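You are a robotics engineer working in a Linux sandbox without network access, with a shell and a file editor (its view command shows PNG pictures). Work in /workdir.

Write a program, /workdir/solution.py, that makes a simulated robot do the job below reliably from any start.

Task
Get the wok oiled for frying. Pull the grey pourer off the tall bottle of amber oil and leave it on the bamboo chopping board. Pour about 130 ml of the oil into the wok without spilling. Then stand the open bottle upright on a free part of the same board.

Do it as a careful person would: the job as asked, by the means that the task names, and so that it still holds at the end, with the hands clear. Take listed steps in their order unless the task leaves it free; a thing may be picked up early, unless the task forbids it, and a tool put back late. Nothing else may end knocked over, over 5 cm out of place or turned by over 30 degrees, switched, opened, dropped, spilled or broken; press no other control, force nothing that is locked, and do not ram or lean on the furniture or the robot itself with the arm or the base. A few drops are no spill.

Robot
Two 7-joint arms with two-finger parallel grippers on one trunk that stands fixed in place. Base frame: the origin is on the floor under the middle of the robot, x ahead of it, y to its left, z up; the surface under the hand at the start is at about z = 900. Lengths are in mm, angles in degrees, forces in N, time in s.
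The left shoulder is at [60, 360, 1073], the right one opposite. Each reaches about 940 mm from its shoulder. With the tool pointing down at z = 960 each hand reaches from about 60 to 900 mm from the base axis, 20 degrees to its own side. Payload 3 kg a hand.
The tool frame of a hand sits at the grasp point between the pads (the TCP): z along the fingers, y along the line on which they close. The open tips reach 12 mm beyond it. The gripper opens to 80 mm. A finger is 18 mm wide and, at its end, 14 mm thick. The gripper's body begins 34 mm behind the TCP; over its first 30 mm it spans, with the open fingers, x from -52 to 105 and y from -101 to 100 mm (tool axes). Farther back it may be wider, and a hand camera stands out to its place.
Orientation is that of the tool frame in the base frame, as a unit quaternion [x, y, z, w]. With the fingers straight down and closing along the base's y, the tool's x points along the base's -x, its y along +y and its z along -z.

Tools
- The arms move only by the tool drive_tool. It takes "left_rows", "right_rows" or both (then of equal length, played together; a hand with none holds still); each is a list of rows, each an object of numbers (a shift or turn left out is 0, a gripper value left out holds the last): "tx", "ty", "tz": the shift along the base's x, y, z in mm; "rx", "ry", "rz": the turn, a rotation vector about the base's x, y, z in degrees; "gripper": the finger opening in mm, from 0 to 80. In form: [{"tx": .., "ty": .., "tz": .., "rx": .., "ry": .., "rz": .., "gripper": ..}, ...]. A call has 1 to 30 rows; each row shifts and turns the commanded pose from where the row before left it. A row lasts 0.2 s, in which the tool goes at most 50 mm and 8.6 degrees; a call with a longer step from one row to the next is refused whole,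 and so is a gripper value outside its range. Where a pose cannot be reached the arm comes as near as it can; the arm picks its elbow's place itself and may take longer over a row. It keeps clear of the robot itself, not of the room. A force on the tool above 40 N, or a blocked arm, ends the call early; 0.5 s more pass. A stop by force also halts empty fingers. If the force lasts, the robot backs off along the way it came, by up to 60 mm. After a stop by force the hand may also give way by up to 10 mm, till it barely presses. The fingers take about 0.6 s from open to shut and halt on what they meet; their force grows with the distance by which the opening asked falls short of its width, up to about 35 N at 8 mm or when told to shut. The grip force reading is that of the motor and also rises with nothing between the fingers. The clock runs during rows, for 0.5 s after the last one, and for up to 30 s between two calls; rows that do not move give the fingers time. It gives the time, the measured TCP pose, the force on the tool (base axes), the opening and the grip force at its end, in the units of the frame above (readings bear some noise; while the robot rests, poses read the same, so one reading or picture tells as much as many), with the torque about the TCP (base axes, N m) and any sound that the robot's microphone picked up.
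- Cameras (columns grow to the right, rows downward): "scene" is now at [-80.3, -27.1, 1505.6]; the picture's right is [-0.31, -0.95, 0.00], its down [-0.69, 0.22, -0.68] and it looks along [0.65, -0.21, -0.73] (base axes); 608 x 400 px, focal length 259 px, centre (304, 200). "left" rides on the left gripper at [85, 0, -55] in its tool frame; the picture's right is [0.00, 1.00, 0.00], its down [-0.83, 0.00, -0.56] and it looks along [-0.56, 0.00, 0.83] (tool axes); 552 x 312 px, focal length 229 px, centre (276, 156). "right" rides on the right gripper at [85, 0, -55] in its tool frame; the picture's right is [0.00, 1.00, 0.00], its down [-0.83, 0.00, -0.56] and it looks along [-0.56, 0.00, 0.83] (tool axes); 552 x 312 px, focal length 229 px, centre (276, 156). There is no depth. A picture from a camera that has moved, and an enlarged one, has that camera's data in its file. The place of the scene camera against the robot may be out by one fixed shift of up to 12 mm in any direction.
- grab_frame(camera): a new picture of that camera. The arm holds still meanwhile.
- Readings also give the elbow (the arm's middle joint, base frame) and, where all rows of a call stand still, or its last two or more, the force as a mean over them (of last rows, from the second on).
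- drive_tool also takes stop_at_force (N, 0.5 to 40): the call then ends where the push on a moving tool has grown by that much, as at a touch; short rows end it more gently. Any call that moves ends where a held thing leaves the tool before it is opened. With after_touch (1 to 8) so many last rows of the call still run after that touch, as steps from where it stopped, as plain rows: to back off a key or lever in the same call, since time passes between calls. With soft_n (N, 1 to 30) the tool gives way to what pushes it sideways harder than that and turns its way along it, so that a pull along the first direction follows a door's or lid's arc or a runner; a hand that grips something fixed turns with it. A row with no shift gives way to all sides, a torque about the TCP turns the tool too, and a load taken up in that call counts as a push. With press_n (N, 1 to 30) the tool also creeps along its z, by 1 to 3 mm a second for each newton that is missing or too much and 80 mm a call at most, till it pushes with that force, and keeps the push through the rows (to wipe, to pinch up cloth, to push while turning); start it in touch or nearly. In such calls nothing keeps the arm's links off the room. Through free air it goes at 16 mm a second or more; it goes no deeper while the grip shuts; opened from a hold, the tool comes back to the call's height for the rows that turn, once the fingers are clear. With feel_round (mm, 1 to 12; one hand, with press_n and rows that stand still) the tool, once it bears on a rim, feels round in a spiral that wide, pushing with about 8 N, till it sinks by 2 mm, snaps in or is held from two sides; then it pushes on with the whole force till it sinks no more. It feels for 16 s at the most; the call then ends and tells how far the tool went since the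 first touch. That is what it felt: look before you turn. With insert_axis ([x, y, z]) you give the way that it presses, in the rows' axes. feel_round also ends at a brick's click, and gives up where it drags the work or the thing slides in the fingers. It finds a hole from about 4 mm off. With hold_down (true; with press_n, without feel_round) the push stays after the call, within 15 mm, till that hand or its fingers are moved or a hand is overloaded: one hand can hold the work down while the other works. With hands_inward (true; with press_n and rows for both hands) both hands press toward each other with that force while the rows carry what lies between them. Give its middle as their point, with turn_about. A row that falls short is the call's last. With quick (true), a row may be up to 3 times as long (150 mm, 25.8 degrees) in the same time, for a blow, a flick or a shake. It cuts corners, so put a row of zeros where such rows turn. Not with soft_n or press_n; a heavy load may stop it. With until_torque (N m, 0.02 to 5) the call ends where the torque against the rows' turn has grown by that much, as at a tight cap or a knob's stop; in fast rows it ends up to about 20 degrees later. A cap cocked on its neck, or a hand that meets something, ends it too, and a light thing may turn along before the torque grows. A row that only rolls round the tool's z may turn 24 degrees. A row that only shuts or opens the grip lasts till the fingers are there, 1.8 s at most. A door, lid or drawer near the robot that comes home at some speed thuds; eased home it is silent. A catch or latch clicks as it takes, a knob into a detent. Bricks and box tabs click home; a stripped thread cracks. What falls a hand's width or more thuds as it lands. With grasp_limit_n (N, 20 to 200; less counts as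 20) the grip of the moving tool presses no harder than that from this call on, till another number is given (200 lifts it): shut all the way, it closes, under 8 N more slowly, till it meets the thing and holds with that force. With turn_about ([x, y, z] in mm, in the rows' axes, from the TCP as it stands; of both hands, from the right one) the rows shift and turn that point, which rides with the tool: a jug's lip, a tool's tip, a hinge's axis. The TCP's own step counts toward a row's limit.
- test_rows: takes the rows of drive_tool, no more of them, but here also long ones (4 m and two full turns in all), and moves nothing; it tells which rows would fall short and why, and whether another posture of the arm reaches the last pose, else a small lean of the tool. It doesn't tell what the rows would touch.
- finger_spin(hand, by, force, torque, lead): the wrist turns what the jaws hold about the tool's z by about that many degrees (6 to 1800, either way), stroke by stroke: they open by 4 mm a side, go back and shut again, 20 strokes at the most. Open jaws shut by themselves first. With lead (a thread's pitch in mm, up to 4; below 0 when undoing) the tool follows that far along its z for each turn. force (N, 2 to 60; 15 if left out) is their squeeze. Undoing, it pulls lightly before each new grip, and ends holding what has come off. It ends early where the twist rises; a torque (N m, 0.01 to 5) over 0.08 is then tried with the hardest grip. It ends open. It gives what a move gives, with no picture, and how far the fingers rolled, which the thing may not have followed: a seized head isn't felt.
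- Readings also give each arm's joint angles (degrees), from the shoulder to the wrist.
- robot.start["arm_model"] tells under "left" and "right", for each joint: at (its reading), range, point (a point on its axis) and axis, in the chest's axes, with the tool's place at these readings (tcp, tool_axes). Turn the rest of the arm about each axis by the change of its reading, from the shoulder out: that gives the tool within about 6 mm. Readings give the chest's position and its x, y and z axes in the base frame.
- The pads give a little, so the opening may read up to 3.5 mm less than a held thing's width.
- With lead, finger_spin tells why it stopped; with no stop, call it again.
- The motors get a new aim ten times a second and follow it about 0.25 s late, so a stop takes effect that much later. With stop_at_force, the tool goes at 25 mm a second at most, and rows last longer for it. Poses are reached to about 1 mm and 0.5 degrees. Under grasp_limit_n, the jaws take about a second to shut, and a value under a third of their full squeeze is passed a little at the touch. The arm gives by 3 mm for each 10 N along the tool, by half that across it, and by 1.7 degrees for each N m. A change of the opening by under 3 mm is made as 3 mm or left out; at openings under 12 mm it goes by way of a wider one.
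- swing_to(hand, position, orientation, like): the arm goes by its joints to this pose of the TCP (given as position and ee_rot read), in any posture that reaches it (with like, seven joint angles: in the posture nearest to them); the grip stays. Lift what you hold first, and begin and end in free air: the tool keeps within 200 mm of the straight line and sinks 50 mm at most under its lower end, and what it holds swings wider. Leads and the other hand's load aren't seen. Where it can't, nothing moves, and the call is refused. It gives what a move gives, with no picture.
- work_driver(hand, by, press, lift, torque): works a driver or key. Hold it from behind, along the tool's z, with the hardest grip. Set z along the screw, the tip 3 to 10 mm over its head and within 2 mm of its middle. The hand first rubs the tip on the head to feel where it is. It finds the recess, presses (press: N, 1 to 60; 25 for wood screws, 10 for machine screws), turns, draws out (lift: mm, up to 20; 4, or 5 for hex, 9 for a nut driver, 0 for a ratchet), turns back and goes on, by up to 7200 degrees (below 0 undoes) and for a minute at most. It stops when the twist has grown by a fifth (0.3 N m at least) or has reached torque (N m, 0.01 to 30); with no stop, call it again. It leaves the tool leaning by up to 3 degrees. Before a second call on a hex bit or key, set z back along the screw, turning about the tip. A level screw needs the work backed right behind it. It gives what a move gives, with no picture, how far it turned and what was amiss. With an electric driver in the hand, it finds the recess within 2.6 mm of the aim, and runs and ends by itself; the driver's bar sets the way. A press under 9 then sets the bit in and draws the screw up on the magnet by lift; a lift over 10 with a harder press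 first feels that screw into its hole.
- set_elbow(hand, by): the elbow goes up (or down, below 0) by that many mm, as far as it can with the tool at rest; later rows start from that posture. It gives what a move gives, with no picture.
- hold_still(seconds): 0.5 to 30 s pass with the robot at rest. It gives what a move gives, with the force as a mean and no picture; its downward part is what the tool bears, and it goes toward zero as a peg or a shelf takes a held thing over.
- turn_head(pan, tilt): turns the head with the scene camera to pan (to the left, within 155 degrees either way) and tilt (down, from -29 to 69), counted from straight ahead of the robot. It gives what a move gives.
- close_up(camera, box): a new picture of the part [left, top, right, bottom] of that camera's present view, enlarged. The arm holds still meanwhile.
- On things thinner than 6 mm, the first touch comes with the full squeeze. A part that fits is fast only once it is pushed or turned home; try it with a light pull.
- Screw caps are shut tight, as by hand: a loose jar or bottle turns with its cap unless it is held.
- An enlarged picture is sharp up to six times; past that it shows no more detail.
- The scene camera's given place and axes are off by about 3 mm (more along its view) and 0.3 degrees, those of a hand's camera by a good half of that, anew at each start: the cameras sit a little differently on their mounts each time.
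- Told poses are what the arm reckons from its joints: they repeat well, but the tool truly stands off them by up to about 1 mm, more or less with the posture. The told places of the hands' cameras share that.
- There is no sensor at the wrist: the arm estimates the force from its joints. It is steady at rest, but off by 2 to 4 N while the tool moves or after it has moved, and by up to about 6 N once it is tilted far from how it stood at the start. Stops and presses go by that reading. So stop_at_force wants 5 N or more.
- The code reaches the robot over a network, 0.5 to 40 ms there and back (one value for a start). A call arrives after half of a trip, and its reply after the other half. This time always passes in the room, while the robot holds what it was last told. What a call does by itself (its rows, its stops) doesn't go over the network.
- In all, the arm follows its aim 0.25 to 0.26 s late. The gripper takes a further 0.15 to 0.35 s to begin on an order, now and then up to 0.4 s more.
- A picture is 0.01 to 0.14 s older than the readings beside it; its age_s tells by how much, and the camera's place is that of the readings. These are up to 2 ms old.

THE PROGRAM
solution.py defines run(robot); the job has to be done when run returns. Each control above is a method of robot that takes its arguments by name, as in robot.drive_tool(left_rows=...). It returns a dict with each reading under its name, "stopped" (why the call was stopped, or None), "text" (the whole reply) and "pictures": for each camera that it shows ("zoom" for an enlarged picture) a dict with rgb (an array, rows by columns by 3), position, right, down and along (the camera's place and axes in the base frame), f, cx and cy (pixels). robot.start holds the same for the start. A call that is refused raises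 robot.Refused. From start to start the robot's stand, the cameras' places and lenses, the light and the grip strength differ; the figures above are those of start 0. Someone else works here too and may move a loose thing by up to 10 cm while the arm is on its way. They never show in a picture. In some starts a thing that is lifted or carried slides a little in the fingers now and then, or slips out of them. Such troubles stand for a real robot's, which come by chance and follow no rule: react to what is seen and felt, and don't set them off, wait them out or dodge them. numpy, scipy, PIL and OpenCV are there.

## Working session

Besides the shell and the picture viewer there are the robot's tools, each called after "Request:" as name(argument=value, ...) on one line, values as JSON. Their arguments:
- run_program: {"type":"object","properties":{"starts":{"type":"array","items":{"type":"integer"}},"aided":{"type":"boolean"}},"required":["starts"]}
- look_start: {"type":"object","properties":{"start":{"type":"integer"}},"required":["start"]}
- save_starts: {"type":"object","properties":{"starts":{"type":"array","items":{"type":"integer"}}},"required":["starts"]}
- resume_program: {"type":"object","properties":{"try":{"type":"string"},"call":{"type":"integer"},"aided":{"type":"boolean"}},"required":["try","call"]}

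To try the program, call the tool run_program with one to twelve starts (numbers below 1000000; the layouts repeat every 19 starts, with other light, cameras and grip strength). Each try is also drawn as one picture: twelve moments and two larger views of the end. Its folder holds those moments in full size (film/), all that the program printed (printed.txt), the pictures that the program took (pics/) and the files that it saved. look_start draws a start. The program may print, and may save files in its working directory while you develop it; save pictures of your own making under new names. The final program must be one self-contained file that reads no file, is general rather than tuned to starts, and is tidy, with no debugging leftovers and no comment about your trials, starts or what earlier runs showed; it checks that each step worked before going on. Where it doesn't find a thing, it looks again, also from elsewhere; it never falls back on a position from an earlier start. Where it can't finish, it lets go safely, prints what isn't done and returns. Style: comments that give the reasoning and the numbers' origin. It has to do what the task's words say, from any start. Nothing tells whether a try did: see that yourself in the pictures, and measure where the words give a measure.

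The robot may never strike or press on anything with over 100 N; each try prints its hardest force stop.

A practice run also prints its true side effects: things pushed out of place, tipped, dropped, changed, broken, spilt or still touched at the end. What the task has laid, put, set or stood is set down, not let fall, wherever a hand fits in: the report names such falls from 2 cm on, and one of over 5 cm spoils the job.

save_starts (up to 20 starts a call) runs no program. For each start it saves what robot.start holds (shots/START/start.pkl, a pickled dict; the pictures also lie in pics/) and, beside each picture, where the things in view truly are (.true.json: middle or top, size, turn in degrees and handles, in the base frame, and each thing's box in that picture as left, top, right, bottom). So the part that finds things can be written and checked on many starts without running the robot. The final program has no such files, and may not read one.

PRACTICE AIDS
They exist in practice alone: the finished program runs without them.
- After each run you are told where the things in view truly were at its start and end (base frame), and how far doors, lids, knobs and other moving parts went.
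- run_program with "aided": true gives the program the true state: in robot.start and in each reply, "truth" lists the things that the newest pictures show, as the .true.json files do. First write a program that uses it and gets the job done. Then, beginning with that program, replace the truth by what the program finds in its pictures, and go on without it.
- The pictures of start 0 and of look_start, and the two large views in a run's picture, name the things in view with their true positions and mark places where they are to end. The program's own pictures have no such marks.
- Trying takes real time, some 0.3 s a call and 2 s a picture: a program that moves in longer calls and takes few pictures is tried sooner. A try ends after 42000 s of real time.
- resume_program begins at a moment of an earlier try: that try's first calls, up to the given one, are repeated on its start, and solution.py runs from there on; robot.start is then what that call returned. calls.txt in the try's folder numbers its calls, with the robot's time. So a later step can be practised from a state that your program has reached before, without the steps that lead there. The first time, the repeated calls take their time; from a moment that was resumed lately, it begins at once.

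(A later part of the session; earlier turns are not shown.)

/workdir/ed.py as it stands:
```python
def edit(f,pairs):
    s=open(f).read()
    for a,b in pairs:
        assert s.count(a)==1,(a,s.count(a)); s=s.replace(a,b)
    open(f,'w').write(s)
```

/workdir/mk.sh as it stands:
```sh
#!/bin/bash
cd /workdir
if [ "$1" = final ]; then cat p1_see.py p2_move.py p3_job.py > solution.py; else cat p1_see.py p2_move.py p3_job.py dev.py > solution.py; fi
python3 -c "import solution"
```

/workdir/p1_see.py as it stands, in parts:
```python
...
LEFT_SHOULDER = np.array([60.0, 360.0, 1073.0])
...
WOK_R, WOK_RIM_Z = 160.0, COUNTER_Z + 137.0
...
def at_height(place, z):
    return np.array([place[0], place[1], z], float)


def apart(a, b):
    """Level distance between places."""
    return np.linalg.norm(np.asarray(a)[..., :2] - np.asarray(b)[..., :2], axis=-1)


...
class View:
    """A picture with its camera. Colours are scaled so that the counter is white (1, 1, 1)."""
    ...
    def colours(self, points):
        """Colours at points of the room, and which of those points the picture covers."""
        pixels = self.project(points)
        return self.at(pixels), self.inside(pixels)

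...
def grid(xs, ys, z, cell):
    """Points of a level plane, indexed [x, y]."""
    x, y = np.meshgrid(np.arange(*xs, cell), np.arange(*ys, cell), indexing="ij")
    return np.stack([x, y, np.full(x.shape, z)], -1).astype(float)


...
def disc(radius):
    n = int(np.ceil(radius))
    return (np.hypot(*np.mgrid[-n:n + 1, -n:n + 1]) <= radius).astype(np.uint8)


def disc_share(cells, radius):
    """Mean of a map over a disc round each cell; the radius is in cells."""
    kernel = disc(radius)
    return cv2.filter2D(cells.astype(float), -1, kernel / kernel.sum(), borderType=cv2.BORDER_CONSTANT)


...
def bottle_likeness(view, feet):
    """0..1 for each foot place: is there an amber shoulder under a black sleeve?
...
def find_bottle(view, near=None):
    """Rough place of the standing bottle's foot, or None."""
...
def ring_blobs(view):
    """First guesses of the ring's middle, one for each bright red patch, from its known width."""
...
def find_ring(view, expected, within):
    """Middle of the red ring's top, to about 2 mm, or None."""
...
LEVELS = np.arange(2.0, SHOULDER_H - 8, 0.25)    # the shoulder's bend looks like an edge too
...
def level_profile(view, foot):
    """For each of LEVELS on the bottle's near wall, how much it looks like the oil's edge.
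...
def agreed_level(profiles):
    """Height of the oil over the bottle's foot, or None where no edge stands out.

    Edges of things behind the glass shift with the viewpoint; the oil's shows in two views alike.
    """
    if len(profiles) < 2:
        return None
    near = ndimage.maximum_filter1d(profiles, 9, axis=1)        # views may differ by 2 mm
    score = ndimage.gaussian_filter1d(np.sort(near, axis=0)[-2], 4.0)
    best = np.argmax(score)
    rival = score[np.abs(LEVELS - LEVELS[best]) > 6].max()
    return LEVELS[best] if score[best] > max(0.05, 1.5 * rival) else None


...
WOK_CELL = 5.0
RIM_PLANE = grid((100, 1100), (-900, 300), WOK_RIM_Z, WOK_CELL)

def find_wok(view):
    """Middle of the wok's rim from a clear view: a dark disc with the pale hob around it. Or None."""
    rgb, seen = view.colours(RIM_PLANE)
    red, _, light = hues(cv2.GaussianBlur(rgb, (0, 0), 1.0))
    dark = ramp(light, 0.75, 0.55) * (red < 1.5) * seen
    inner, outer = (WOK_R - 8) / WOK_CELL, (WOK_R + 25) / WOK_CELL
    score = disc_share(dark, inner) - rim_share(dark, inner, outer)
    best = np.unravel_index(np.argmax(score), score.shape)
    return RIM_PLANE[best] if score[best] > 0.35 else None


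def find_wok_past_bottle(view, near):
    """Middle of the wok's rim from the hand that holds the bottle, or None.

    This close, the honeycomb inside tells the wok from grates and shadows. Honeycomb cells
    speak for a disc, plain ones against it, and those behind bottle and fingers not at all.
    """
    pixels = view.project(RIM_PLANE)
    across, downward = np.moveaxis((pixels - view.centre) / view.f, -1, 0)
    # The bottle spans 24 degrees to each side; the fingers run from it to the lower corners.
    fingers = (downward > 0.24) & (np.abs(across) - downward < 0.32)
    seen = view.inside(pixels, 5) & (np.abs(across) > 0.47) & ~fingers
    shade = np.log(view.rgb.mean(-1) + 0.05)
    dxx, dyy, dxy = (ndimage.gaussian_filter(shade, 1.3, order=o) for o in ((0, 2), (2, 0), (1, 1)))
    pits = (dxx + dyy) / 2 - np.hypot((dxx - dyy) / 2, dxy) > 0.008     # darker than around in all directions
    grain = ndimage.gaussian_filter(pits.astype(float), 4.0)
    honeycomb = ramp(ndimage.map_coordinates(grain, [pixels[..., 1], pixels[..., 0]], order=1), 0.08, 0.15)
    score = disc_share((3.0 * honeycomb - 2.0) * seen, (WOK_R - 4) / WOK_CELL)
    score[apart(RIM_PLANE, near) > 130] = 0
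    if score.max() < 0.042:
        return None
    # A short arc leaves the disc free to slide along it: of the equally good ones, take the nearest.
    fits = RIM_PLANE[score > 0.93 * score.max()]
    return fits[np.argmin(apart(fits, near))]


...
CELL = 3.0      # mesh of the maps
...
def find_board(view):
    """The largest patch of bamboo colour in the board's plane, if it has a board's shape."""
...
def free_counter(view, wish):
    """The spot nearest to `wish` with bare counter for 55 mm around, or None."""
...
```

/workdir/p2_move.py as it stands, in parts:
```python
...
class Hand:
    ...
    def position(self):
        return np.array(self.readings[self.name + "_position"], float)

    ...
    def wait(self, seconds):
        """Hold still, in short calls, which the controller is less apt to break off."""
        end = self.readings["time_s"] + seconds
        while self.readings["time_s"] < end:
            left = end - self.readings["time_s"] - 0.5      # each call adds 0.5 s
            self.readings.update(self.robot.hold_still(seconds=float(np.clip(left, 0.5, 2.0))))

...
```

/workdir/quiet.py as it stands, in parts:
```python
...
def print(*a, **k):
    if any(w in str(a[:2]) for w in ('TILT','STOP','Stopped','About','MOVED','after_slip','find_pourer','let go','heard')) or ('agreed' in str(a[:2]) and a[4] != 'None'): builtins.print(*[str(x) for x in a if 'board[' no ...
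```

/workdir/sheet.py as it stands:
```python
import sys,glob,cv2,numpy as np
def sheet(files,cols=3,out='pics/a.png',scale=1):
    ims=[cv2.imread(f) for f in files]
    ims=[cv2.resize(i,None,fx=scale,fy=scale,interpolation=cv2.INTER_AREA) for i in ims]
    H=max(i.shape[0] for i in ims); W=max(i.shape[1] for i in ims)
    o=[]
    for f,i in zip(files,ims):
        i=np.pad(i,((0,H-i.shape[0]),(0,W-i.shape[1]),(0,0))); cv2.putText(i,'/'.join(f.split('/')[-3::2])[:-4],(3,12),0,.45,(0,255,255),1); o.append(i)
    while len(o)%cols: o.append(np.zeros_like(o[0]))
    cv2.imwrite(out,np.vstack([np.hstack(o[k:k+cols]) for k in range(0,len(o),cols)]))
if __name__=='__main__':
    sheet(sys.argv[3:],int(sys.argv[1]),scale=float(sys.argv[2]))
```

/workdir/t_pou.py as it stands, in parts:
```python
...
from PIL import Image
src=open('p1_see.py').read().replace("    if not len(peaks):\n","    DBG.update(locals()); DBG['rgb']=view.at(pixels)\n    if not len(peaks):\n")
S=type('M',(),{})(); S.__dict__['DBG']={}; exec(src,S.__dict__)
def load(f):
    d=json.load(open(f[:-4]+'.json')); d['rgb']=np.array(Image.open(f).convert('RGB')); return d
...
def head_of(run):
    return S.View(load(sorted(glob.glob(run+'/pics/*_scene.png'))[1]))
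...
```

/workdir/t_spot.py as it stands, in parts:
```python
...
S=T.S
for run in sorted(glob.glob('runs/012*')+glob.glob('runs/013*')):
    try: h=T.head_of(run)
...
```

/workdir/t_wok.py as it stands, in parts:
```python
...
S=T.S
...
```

```bash
cd /workdir && python3 - <<'E'
s=open('p1_see.py').read()
a=s.index('def find_wok(view)'); b=s.index('def find_wok_past_bottle')
s=s[:a]+'''def find_wok(view):
    """Middle of the wok's rim from a clear view, or None.

    All round a circle 12 mm inside the rim, the picture brightens outward, from the dark
    inside to the steel. Only the direction of that slope counts, so shade does not matter.
    """
    rgb, seen = view.colours(RIM_PLANE)
    shade = np.log(rgb.mean(-1, dtype=float) + 0.1)
    slope = np.array([ndimage.gaussian_filter(shade, 1.0, order=o) for o in ((1, 0), (0, 1))])
    slope *= ndimage.binary_erosion(seen, iterations=3) / (np.hypot(*slope) + 0.04)
    n = int(WOK_R / WOK_CELL)
    outward = np.mgrid[-n:n + 1, -n:n + 1] * WOK_CELL / (WOK_R - 12)
    circle = np.abs(np.hypot(*outward) - 1) < 0.04
    score = sum(cv2.filter2D(s, -1, o * circle / circle.sum(), borderType=cv2.BORDER_CONSTANT)
                for s, o in zip(slope, outward))
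    return RIM_PLANE[np.unravel_index(np.argmax(score), score.shape)] if score.max() > 0.5 else None


'''+s[b:]
open('p1_see.py','w').write(s)
E
cat > t_all.py <<'E'
from t_wok import *
def e(a,b): return None if a is None else int(S.apart(a,b))
rows=[]
for n,v,t in V:
    if n.endswith('head') and int(n[5:8])<9: continue
    if n.endswith('right'): continue
    bd=t-[510,-338,0]+[730,310,0]; bo=bd+[60,-310,0]
    feet=S.grid((330, 1080), (-500, 700), 900., 6.0).reshape(-1,3); sc=S.bottle_likeness(v,feet); d=S.apart(feet,bo)
    B=S.find_board(v); st=None
    if B is not None:
        wish=np.maximum(B.corners.min(0)+[-65,30],[485,30]); st=e(S.free_counter(v,wish),wish)
    print(n,'wok',e(S.find_wok(v),t),'bottle',e(S.find_bottle(v),bo),sc[d<40].max().round(2),sc[d>90].max().round(2),'board',B and e(B.middle,bd),B and e(B.corners.min(0),bd-[170,230,0]),'st',st)
E
python3 t_all.py
```

```text
shots/0scene wok 20 bottle 22 0.5 0.42 board 16 13 st 1
shots/1scene wok 20 bottle 24 0.84 0.32 board 16 11 st 1
shots/10scene wok 10 bottle 7 0.56 0.36 board 6 16 st 1
shots/1000scene wok 3 bottle 26 0.61 0.34 board 11 4 st 1
shots/1001scene wok 13 bottle 22 0.73 0.37 board 8 4 st 1
shots/1002scene wok 23 bottle 4 0.73 0.35 board 11 17 st 1
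shots/1003scene wok 9 bottle 21 0.8 0.4 board 4 7 st 1
shots/1004scene wok 13 bottle 20 0.66 0.36 board 7 2 st 1
shots/1005scene wok 10 bottle 11 0.75 0.35 board 4 14 st 1
shots/1006scene wok 10 bottle 17 0.71 0.35 board 4 8 st 1
shots/1007scene wok 26 bottle 6 0.49 0.43 board 11 17 st 1
shots/1008scene wok 12 bottle 12 0.71 0.36 board 0 8 st 1
shots/1009scene wok 12 bottle 9 0.64 0.3 board 5 10 st 1
shots/1010scene wok 12 bottle 14 0.67 0.45 board 3 11 st 1
shots/1011scene wok 16 bottle 9 0.59 0.39 board 7 13 st 1
shots/1012scene wok 12 bottle 12 0.68 0.36 board 2 8 st 1
shots/1013scene wok 10 bottle 12 0.84 0.32 board 5 14 st 1
shots/1014scene wok 5 bottle 24 0.7 0.35 board 5 7 st 1
shots/1015scene wok 10 bottle 19 0.67 0.41 board 7 15 st 1
shots/1016scene wok 9 bottle 17 0.71 0.37 board 3 5 st 1
shots/1017scene wok 12 bottle 12 0.64 0.39 board 2 8 st 1
shots/1018scene wok 13 bottle 23 0.75 0.39 board 12 4 st 1
shots/1019scene wok 13 bottle 8 0.74 0.4 board 5 11 st 1
shots/1020scene wok 5 bottle 27 0.77 0.37 board 12 6 st 1
shots/1021scene wok 12 bottle 17 0.83 0.36 board 0 8 st 1
shots/1022scene wok 23 bottle 8 0.83 0.41 board 15 22 st 1
shots/1023scene wok 20 bottle 17 0.61 0.35 board 11 13 st 1
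shots/1024scene wok 5 bottle 22 0.57 0.38 board 6 9 st 1
shots/1025scene wok 19 bottle 11 0.73 0.4 board 5 11 st 1
shots/1026scene wok 8 bottle 27 0.64 0.41 board 8 3 st 1
shots/1027scene wok 12 bottle 17 0.6 0.39 board 4 5 st 1
shots/1028scene wok 9 bottle 18 0.59 0.35 board 2 8 st 1
shots/1029scene wok 20 bottle 17 0.59 0.4 board 11 10 st 1
shots/1030scene wok 21 bottle 6 0.62 0.36 board 16 22 st 1
shots/1031scene wok 16 bottle 14 0.74 0.34 board 6 11 st 1
shots/1032scene wok 18 bottle 25 0.75 0.37 board 16 11 st 1
shots/1033scene wok 28 bottle 13 0.78 0.28 board 23 29 st 1
shots/1034scene wok 5 bottle 16 0.53 0.34 board 2 14 st 1
shots/1035scene wok 15 bottle 12 0.62 0.38 board 7 14 st 1
shots/1036scene wok 9 bottle 21 0.84 0.32 board 7 4 st 1
shots/1037scene wok 16 bottle 17 0.59 0.38 board 8 8 st 1
shots/1038scene wok 15 bottle 8 0.77 0.42 board 6 13 st 1
shots/1039scene wok 13 bottle 36 0.63 0.33 board 20 8 st 1
shots/11scene wok 19 bottle 4 0.62 0.32 board 11 20 st 1
shots/12scene wok 13 bottle 27 0.72 0.41 board 12 5 st 1
shots/13scene wok 13 bottle 21 0.71 0.32 board 8 4 st 1
shots/14scene wok 23 bottle 4 0.9 0.39 board 12 20 st 1
shots/15scene wok 18 bottle 20 0.74 0.36 board 12 10 st 1
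shots/16scene wok 20 bottle 8 0.5 0.35 board 10 15 st 1
shots/17scene wok 3 bottle 23 0.74 0.39 board 0 14 st 1
shots/18scene wok 13 bottle 25 0.67 0.37 board 16 11 st 1
shots/2scene wok 3 bottle 27 0.64 0.31 board 6 5 st 1
shots/3scene wok 9 bottle 20 0.78 0.36 board 6 2 st 1
shots/4scene wok 5 bottle 21 0.69 0.32 board 3 7 st 1
shots/5scene wok 2 bottle 23 0.66 0.37 board 4 10 st 1
shots/6scene wok 5 bottle 26 0.61 0.39 board 7 5 st 1
shots/7scene wok 20 bottle 14 0.69 0.35 board 11 16 st 1
shots/8scene wok 9 bottle 21 0.75 0.36 board 6 7 st 1
shots/9scene wok 15 bottle 11 0.69 0.38 board 1 11 st 1
runs/009_start0head wok 23 bottle None 0.42 0.37 board 15 17 st 1
runs/009_start2head wok 3 bottle 24 0.64 0.35 board 6 5 st 1
runs/009_start3head wok 9 bottle 17 0.79 0.36 board 5 2 st 1
runs/009_start4head wok 5 bottle 24 0.62 0.3 board 6 4 st 1
runs/009_start7head wok 20 bottle 17 0.6 0.41 board 9 13 st 1
runs/011_start3head wok 9 bottle 17 0.77 0.35 board 5 2 st 1
runs/011_start7head wok 20 bottle 17 0.62 0.37 board 11 14 st 1
runs/011_start8head wok 13 bottle 21 0.7 0.36 board 8 5 st 1
runs/011_start9head wok 17 bottle 11 0.57 0.39 board 2 11 st 1
runs/012_start10head wok 10 bottle 12 0.56 0.32 board 4 13 st 1
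runs/012_start11head wok 19 bottle 5 0.61 0.35 board 8 14 st 1
runs/012_start12head wok 13 bottle 24 0.72 0.36 board 12 5 st 1
runs/012_start13head wok 18 bottle 18 0.71 0.32 board 8 6 st 1
runs/012_start9head wok 17 bottle 14 0.67 0.38 board 0 13 st 1
runs/013_start20head wok 10 bottle 12 0.64 0.32 board 9 14 st 1
runs/013_start21head wok 15 bottle 13 0.64 0.38 board 8 16 st 1
runs/013_start22head wok 9 bottle 20 0.78 0.36 board 4 5 st 1
runs/013_start23head wok 10 bottle 12 0.68 0.37 board 7 16 st 1
runs/013_start24head wok 10 bottle 17 0.76 0.31 board 3 6 st 1
runs/013_start25head wok 9 bottle 24 0.79 0.35 board 7 4 st 1
runs/013_start26head wok 12 bottle 14 0.76 0.35 board 3 11 st 1
runs/013_start27head wok 19 bottle 6 0.69 0.31 board 3 14 st 1
runs/013_start28head wok 10 bottle 11 0.62 0.34 board 2 11 st 1
runs/013_start29head wok 19 bottle 3 0.54 0.36 board 6 10 st 1
runs/013_start30head wok 12 bottle 8 0.8 0.34 board 7 14 st 1
runs/013_start31head wok 13 bottle 21 0.68 0.34 board 9 7 st 1
runs/026_start32head wok 12 bottle 12 0.59 0.35 board 4 10 st 1
runs/026_start33head wok 13 bottle 14 0.66 0.38 board 5 11 st 1
runs/026_start34head wok 16 bottle 15 0.68 0.34 board 4 10 st 1
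runs/026_start35head wok 10 bottle 18 0.56 0.39 board 2 7 st 1
runs/026_start36head wok 10 bottle 19 0.7 0.35 board 10 15 st 1
runs/026_start37head wok 13 bottle 17 0.68 0.39 board 7 6 st 1
runs/026_start38head wok 15 bottle 16 0.71 0.29 board 5 14 st 1
runs/026_start39head wok 5 bottle 14 0.69 0.41 board 9 13 st 1
```

```bash
cd /workdir && cat > t_all2.py <<'E'
from t_wok import *
import collections
C=collections.defaultdict(list)
for n,v,t in V:
    if n.endswith('head') and int(n[5:8])<9: continue
    if n.endswith('right'): continue
    bd=t-[510,-338,0]+[730,310,0]; bo=bd+[60,-310,0]
    feet=S.grid((330, 1080), (-500, 700), 900., 6.0).reshape(-1,3); sc=S.bottle_likeness(v,feet); d=S.apart(feet,bo)
    k=np.argmax(sc*(d>90)); C[tuple((np.round((feet[k]-bo)[:2]/60)*60).tolist())].append((round(sc[k],2),round(sc[d<40].max(),2)))
for k,a in C.items(): print(k,len(a),[(float(x),float(y)) for x,y in sorted(a,key=lambda p:p[1]-p[0])[:4]])
E
python3 t_all2.py
cat > t_wok3.py <<'E'
import glob,numpy as np,t_pou as T,re
src=open('p1_see.py').read().replace("    if score.max() < 0.042:","    DBG.update(locals())\n    if score.max() < 0.042:")
S=type('M',(),{})(); S.__dict__['DBG']={}; exec(src,S.__dict__)
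for r in sorted(glob.glob('runs/012*')+glob.glob('runs/013*')+glob.glob('runs/026*')):
    try: h=T.head_of(r)
    except Exception: continue
    w=S.find_wok(h); b=S.find_board(h); t=np.round((b.middle-[730,310,0])/50)*50+[510,-338,0]
    out=[]
    for f in sorted(glob.glob(r+'/pics/*_right.png'))[1:]:
        v=S.View(T.load(f))
        if v.position[2]>1230 and v.position[1]<-50:
            p=S.find_wok_past_bottle(v,w); out.append((None if p is None else (p-t)[:2].astype(int).tolist(),round(float(S.DBG['score'].max()),3)))
    print(r,(w-t)[:2],out)
E
python3 t_wok3.py
```

```text
(-120.0, 0.0) 91 [(0.37, 0.42), (0.43, 0.49), (0.42, 0.5), (0.35, 0.5)]
(-180.0, -0.0) 2 [(0.3, 0.64), (0.31, 0.69)]
runs/012_start10 [-10.   3.] [([-15, 18], 0.119)]
runs/012_start11 [-15.  13.] [([-15, 13], 0.139)]
runs/012_start12 [ 0. 13.] [([-10, 23], 0.127)]
runs/012_start13 [-5. 18.] [([-10, 23], 0.13)]
runs/012_start9 [-15.   8.] [([-15, 18], 0.27), ([-15, 18], 0.171)]
runs/013_start20 [-10.   3.] [([-15, 13], 0.122)]
runs/013_start21 [-15.  -2.] [([-15, 18], 0.12)]
runs/013_start22 [-5.  8.] [([-15, 18], 0.124)]
runs/013_start23 [-10.   3.] [([-15, 13], 0.112), ([-15, 13], 0.118)]
runs/013_start24 [-10.   3.] [([-15, 13], 0.126)]
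runs/013_start25 [-5.  8.] [([-15, 18], 0.113)]
runs/013_start26 [-10.   8.] []
runs/013_start27 [-15.  13.] [([-15, 13], 0.144)]
runs/013_start28 [-10.   3.] [([-15, 18], 0.127)]
runs/013_start29 [-15.  13.] [([-15, 18], 0.154)]
runs/013_start30 [-10.   8.] [([-10, 23], 0.244), ([-10, 18], 0.168)]
runs/013_start31 [-5. 13.] []
runs/026_start32 [-10.   8.] [([-15, 13], 0.132)]
runs/026_start33 [-5. 13.] [([-10, 13], 0.138)]
runs/026_start34 [-10.  13.] [([-15, 23], 0.127)]
runs/026_start35 [-10.   3.] [([-10, 28], 0.198), ([-10, 23], 0.164)]
runs/026_start36 [-10.   3.] [(None, 0.0), (None, 0.0), (None, 0.0), (None, 0.0), (None, 0.0), (None, 0.0), (None, 0.0), (None, 0.0)]
runs/026_start37 [-5. 13.] [([-5, 18], 0.135)]
runs/026_start38 [-15.   3.] [([-15, 18], 0.117), ([-15, 18], 0.118)]
runs/026_start39 [-5.  3.] [([-10, 18], 0.123)]
```

```bash
cd /workdir && python3 sheet.py 4 0.9 runs/026_start39/pics/*zoom.png runs/026_start38/pics/*zoom.png; grep -h agreed runs/01[23]*/printed.txt runs/026*/printed.txt | grep -v None | awk '{print $8, $11}' | sort -n | head -8
```

```text
0.070 0.015
0.070 0.016
0.075 0.023
0.089 0.013
0.097 0.017
0.100 0.072
0.107 0.063
0.108 0.014
```

View /workdir/pics/a.png

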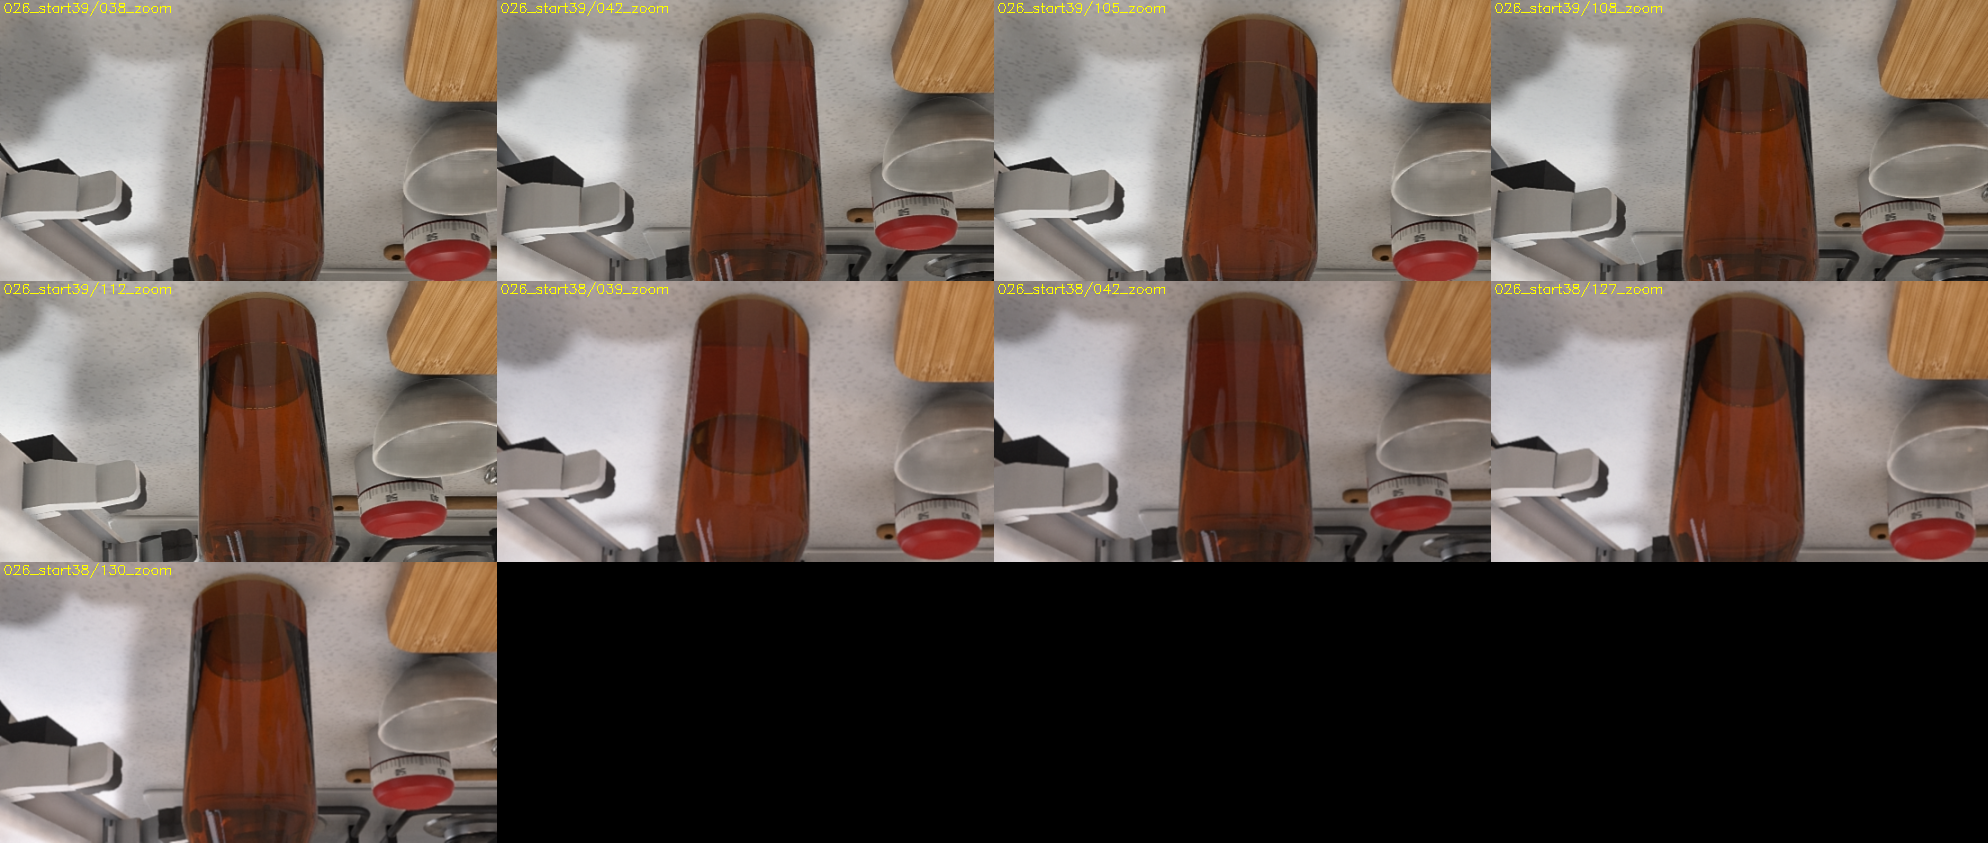

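```bash
cd /workdir && cat > t_lv.py <<'E'
import glob,re,json,numpy as np,t_pou as T
from scipy import ndimage
S=T.S
for r in sorted(glob.glob('runs/013*')+glob.glob('runs/026*')):
    zs=sorted(glob.glob(r+'/pics/*_zoom.png')); groups=[]
    for z in zs:
        k=int(z[-12:-9])
        if not groups or k-groups[-1][-1][0]>6: groups.append([])
        groups[-1].append((k,z))
    out=[]
    for g in groups:
        P=[]; foot=None
        rights=[f for f in sorted(glob.glob(r+'/pics/*_right.png')) if int(f[-13:-10])<g[0][0]]
        v=S.View(T.load(rights[-1])); d=T.load(rights[-1]); 
        tcp=v.position; ring=None
        for gs in S.ring_blobs(v):
            ring=S.find_ring(v,gs,30)
            if ring is not None: break
        foot=S.at_height(ring,900)
        for k,z in g:
            w=S.View(T.load(r+f'/pics/{k-1:03d}_left.png')).white
            P.append(S.level_profile(S.View(T.load(z),w),foot))
            if len(P)>1:
                near = ndimage.maximum_filter1d(P, 9, axis=1); sc = ndimage.gaussian_filter1d(np.sort(near, axis=0)[-2], 4.0); b=np.argmax(sc); rv=sc*(np.abs(S.LEVELS-S.LEVELS[b])>6)
                out.append(f'{S.LEVELS[b]:.1f}:{sc[b]:.3f}/{rv.max():.3f}')
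        out.append('|')
    print(r[5:],*out)
E
python3 t_lv.py
```

```text
013_start20 73.5:0.137/0.014 | 25.2:0.104/0.006 |
013_start21 66.0:0.128/0.014 | 17.5:0.107/0.007 |
013_start22 72.5:0.136/0.012 | 25.0:0.093/0.008 |
013_start23 81.8:0.119/0.009 | 38.2:0.136/0.008 | 27.2:0.067/0.011 |
013_start24 74.5:0.151/0.014 | 28.0:0.110/0.008 |
013_start25 80.0:0.115/0.020 |
013_start26 85.0:0.126/0.010 |
013_start27 76.8:0.116/0.008 | 31.0:0.080/0.006 |
013_start28 83.2:0.139/0.014 | 37.2:0.172/0.005 |
013_start29 79.8:0.126/0.011 |
013_start30 74.2:0.145/0.010 |
013_start31 79.0:0.096/0.014 |
026_start32 84.5:0.130/0.009 | 37.2:0.150/0.009 |
026_start33 71.8:0.144/0.014 | 22.8:0.139/0.008 |
026_start34 68.8:0.166/0.009 | 21.0:0.140/0.005 |
026_start35 68.2:0.170/0.006 | 21.8:0.122/0.007 |
026_start36 72.2:0.119/0.015 |
026_start37 81.0:0.135/0.012 | 33.8:0.116/0.005 |
026_start38 74.5:0.186/0.010 | 26.0:0.108/0.012 |
026_start39 78.0:0.067/0.008 | 31.0:0.027/0.003 32.8:0.069/0.012 |
```

```bash
cd /workdir && python3 - <<'E'
from ed import edit
edit('p1_see.py',[("max(0.05, 1.5 * rival)","max(0.04, 2 * rival)")])
edit('p2_move.py',[('"""Hold still, in short calls, which the controller is less apt to break off."""','"""Hold still. The calls are short, since the controller may break off a long one."""')])
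E
./mk.sh final; wc solution.py; awk 'length>120' solution.py; python3 -m pyflakes solution.py 2>&1 | head; python3 - <<'E'
import ast,re
src=open('/workdir/solution.py').read(); t=ast.parse(src)
names=[n.name for n in ast.walk(t) if isinstance(n,(ast.FunctionDef,ast.ClassDef))]+[x.id for n in t.body if isinstance(n,ast.Assign) for tg in n.targets for x in ast.walk(tg) if isinstance(x,ast.Name)]
print([n for n in names if len(re.findall(r'\b'+n+r'\b',src))<2])
E
sed -n '/^# -* the wok/,/^# -* how far/p' solution.py
```

```text
 1060  6355 51451 solution.py
python3.13: No module named pyflakes
[]
# ---------------------------------------------------------------- the wok

# In the plane of its rim, the wok's inside fills a disc of the rim's size from any viewpoint.
WOK_CELL = 5.0
RIM_PLANE = grid((100, 1100), (-900, 300), WOK_RIM_Z, WOK_CELL)


def find_wok(view):
    """Middle of the wok's rim from a clear view, or None.

    All round a circle 12 mm inside the rim, the picture brightens outward, from the dark
    inside to the steel. Only the direction of that slope counts, so shade does not matter.
    """
    rgb, seen = view.colours(RIM_PLANE)
    shade = np.log(rgb.mean(-1, dtype=float) + 0.1)
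    slope = np.array([ndimage.gaussian_filter(shade, 1.0, order=o) for o in ((1, 0), (0, 1))])
    slope *= ndimage.binary_erosion(seen, iterations=3) / (np.hypot(*slope) + 0.04)
    n = int(WOK_R / WOK_CELL)
    outward = np.mgrid[-n:n + 1, -n:n + 1] * WOK_CELL / (WOK_R - 12)
    circle = np.abs(np.hypot(*outward) - 1) < 0.04
    score = sum(cv2.filter2D(s, -1, o * circle / circle.sum(), borderType=cv2.BORDER_CONSTANT)
                for s, o in zip(slope, outward))
    return RIM_PLANE[np.unravel_index(np.argmax(score), score.shape)] if score.max() > 0.5 else None


def find_wok_past_bottle(view, near):
    """Middle of the wok's rim from the hand that holds the bottle, or None.

    This close, the honeycomb inside tells the wok from grates and shadows. Honeycomb cells
    speak for a disc, plain ones against it, and those behind bottle and fingers not at all.
    """
    pixels = view.project(RIM_PLANE)
    across, downward = np.moveaxis((pixels - view.centre) / view.f, -1, 0)
    # The bottle spans 24 degrees to each side; the fingers run from it to the lower corners.
    fingers = (downward > 0.24) & (np.abs(across) - downward < 0.32)
    seen = view.inside(pixels, 5) & (np.abs(across) > 0.47) & ~fingers
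    shade = np.log(view.rgb.mean(-1) + 0.05)
    dxx, dyy, dxy = (ndimage.gaussian_filter(shade, 1.3, order=o) for o in ((0, 2), (2, 0), (1, 1)))
    pits = (dxx + dyy) / 2 - np.hypot((dxx - dyy) / 2, dxy) > 0.008     # darker than around in all directions
    grain = ndimage.gaussian_filter(pits.astype(float), 4.0)
    honeycomb = ramp(ndimage.map_coordinates(grain, [pixels[..., 1], pixels[..., 0]], order=1), 0.08, 0.15)
    score = disc_share((3.0 * honeycomb - 2.0) * seen, (WOK_R - 4) / WOK_CELL)
    score[apart(RIM_PLANE, near) > 130] = 0
    if score.max() < 0.042:
        return None
    # A short arc leaves the disc free to slide along it: of the equally good ones, take the nearest.
    fits = RIM_PLANE[score > 0.93 * score.max()]
    return fits[np.argmin(apart(fits, near))]


# ---------------------------------------------------------------- board, counter and pourer

CELL = 3.0      # mesh of the maps


def bamboo(red, blue, light):
    """Brown, in light or shade. Carrots pass too; they are a quarter redder under the same light."""
    return (red > 1.15) & (red < 2.0) & (blue < 0.82) & (light > 0.25)


class Board:
    """The chopping board seen from above: its corners and how much bare wood each spot has round it."""

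    def __init__(self, points, wood, corners):
        self.points, self.corners = points, corners
        self.middle = at_height(corners.mean(0), BOARD_Z)
        self.room = cv2.distanceTransform(wood, cv2.DIST_L2, 5) * CELL

    def inset(self, places):
        """How far places lie inside the board's edges; negative beside the board."""
        sides = self.corners[1:3] - self.corners[:2]
        lengths = np.linalg.norm(sides, axis=1)
        return (lengths / 2 - np.abs((places - self.middle)[..., :2] @ sides.T / lengths)).min(-1)

    def surface_z(self, places):
        return np.where(self.inset(places) > 0, BOARD_Z, COUNTER_Z)

    def free_spot(self, least, enough, near, away_from, by):
        """The best spot with room, or None: up to `enough` room counts most, then nearness."""
        score = np.minimum(self.room, enough) - 0.1 * apart(self.points, near)
        score[(self.room < least) | (apart(self.points, away_from) < by)] = -np.inf
        best = np.unravel_index(np.argmax(score), score.shape)
        return self.points[best] if np.isfinite(score[best]) else None


def find_board(view):
    """The largest patch of bamboo colour in the board's plane, if it has a board's shape."""
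    points = grid((300, 1150), (-300, 900), BOARD_Z, CELL)
    rgb, seen = view.colours(points)
    red, blue, light = hues(cv2.GaussianBlur(rgb, (0, 0), 1.0))
    brown = seen & bamboo(red, blue, light)
    count, labels, stats, _ = cv2.connectedComponentsWithStats(
        cv2.morphologyEx(brown.astype(np.uint8), cv2.MORPH_OPEN, disc(4)))
    if count < 2:
        return None
    patch = labels == 1 + np.argmax(stats[1:, cv2.CC_STAT_AREA])
    box = cv2.minAreaRect(points[patch][:, :2].astype(np.float32))
    if min(box[1]) < 250 or patch.sum() * CELL ** 2 < 0.55 * np.prod(box[1]):
        return None
    wood = ndimage.binary_dilation(patch, disc(2)) & brown & (red < 1.17 * np.median(red[patch]))
    return Board(points, wood.astype(np.uint8), cv2.boxPoints(box).astype(float))


def free_counter(view, wish):
    """The spot nearest to `wish` with bare counter for 55 mm around, or None."""
    points = grid((wish[0] - 130, wish[0] + 130), (wish[1] - 160, wish[1] + 260), COUNTER_Z, CELL)
    rgb, seen = view.colours(points)
    red, blue, light = hues(cv2.GaussianBlur(rgb, (0, 0), 1.2))
    # Things have colour, are dark or have sharp rims; sun and shade fade in more gently.
    sharp = ndimage.gaussian_gradient_magnitude(np.log(np.maximum(light, 0.05)), 1.0) > 0.06
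    bare = seen & (np.abs(red - 1) < 0.15) & (np.abs(blue - 1) < 0.18) & (light > 0.5) & ~sharp
    room = cv2.distanceTransform(np.pad(bare, 1).astype(np.uint8), cv2.DIST_L2, 5)[1:-1, 1:-1] * CELL
    spots = points[room >= 55]
    return spots[np.argmin(apart(spots, wish))] if len(spots) else None


def find_pourer(view, earlier, board, near, within):
    """Place of the pourer on the board or the counter, or None.

    It is a lone grey patch, some 30 mm across. Dishes and their shadows have such patches
    too, so it is sought only on the board and where the `earlier` picture shows plain counter.
    """
    points = grid_around(near, within + 50, CELL)
    points[..., 2] = board.surface_z(points)
    pixels, inset = view.project(points), board.inset(points)

    def shade(light):       # against the surroundings; patches of sun count as white
        return light / np.maximum(ndimage.grey_closing(np.minimum(light, 1.0), size=int(56 / CELL)), 0.05)

    red, blue, light = hues(view.at(pixels))
    grey = (red < 1.25) & (blue > 0.8) & ((shade(light) < 0.72) | (inset > 12))
    grey = ndimage.binary_closing(grey, disc(9 / CELL))     # bridges the lid, which mirrors the lights
    hidden = ~view.inside(pixels) | (pixels[..., 1] > view.centre[1] + 0.25 * view.f)   # by the fingers
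    strictness = np.where(inset > 0, 1.8, 4.0)      # high where dark lines, like the counter's edge, have to fail
    score = disc_share(grey & ~hidden, 15 / CELL) - strictness * rim_share(grey | hidden, 32 / CELL, 45 / CELL)
    before = hues(cv2.GaussianBlur(earlier.colours(points)[0], (0, 0), 1.0))[2]
    marked = ndimage.binary_closing((shade(before) < 0.88) | (before < 0.5), disc(20 / CELL)) & (inset < -15)
    reachable = (points[..., 0] > 330) & (apart(points, LEFT_SHOULDER) < 820)
    possible = reachable & (disc_share(marked, 45 / CELL) < 0.12)
    peaks = points[(score > 0.35) & (score == ndimage.maximum_filter(score, 9)) & possible]
    peaks = peaks[apart(peaks, near) < within]
    if not len(peaks):
        return None
    sight = points[grey & (apart(points, peaks[np.argmin(apart(peaks, near))]) < 26)].mean(0) - view.position
    middle = view.position + sight * (1 + 9 / sight[2])     # about 9 mm up, standing or lying
    return at_height(middle, board.surface_z(middle))


def bare_share(view, points):
    """Share of the points at which the picture shows bare wood or bare counter, by their height."""
    red, blue, light = hues(view.colours(points)[0])
    wood = bamboo(red, blue, light) & (red < 1.65)
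    counter = (np.abs(red - 1) < 0.15) & (light > 0.6)
    return np.where(points[..., 2] > COUNTER_Z, wood, counter).mean()


# ---------------------------------------------------------------- how far to tilt
```

View /workdir/runs/026_start38/film.png

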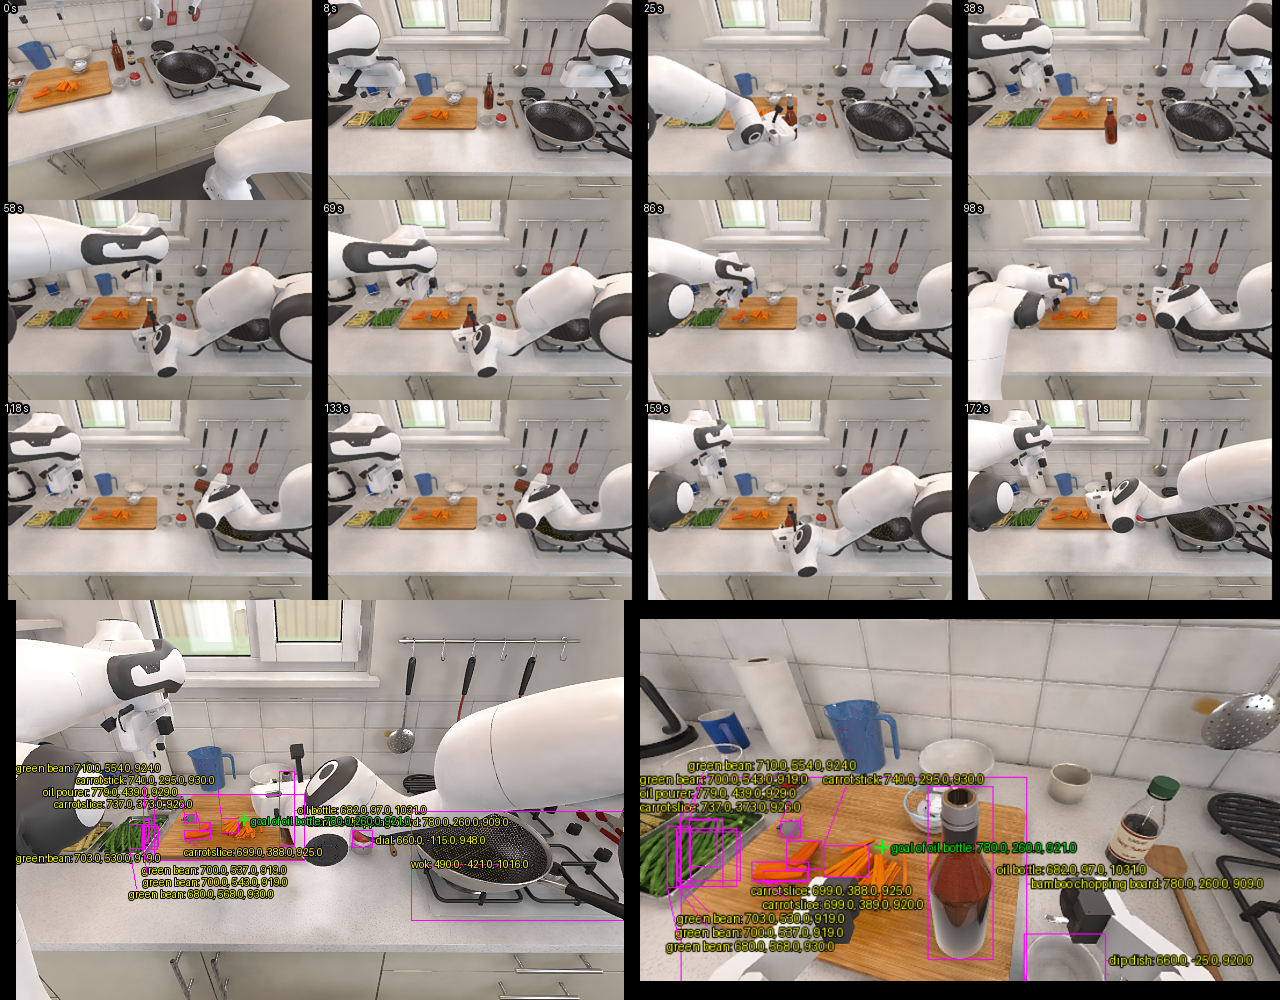

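```bash
cd /workdir && python3 - <<'E'
from ed import edit
edit('p1_see.py',[("""    marked = ndimage.binary_closing((shade(before) < 0.88) | (before < 0.5), disc(20 / CELL)) & (inset < -15)
    reachable = (points[..., 0] > 330) & (apart(points, LEFT_SHOULDER) < 820)
    possible = reachable & (disc_share(marked, 45 / CELL) < 0.12)
    peaks = points[(score > 0.35) & (score == ndimage.maximum_filter(score, 9)) & possible]
    peaks = peaks[apart(peaks, near) < within]
""","""    # Even a clear glass dish shades the counter by an eighth along its rim.
    marked = ndimage.binary_closing((shade(before) < 0.88) | (before < 0.5), disc(20 / CELL)) & (inset < -15)
    reachable = (points[..., 0] > 330) & (apart(points, LEFT_SHOULDER) < 820)   # with the fingers down
    possible = reachable & (disc_share(marked, 45 / CELL) < 0.12) & (apart(points, near) < within)
    peaks = points[(score > 0.35) & (score == ndimage.maximum_filter(score, 9)) & possible]
""")])
E
./mk.sh final; python3 t_pou.py | grep -v 'None$' | tail -12; grep -n -i -E "trial|start [0-9]|debug|truth|open\(" solution.py; cp solution.py final_a.py
```

```text
012_start10/131 1266 [816. 528. 918.] (819,529)0.98
012_start11/130 1265 [752. 482. 918.] (755,481)0.98
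012_start12/148 1265 [751. 529. 918.] (600,604)0.48x (753,529)0.96
012_start13/131 1266 [806. 536. 918.] (809,535)0.97
012_start9/132 1265 [754. 533. 918.] (757,533)0.97
013_start20/101 1265 [755. 527. 918.] (758,528)0.98
013_start21/100 1266 [802. 529. 918.] (805,530)0.97
013_start22/100 1264 [757. 481. 918.] (762,480)0.99
013_start23/145 1265 [805. 429. 918.] (808,428)0.99
013_start24/100 1265 [758. 527. 918.] (762,525)0.98
013_start27/101 1266 [807. 425. 918.] (808,425)0.98
013_start28/101 1266 [757. 528. 918.] (760,527)0.98
```

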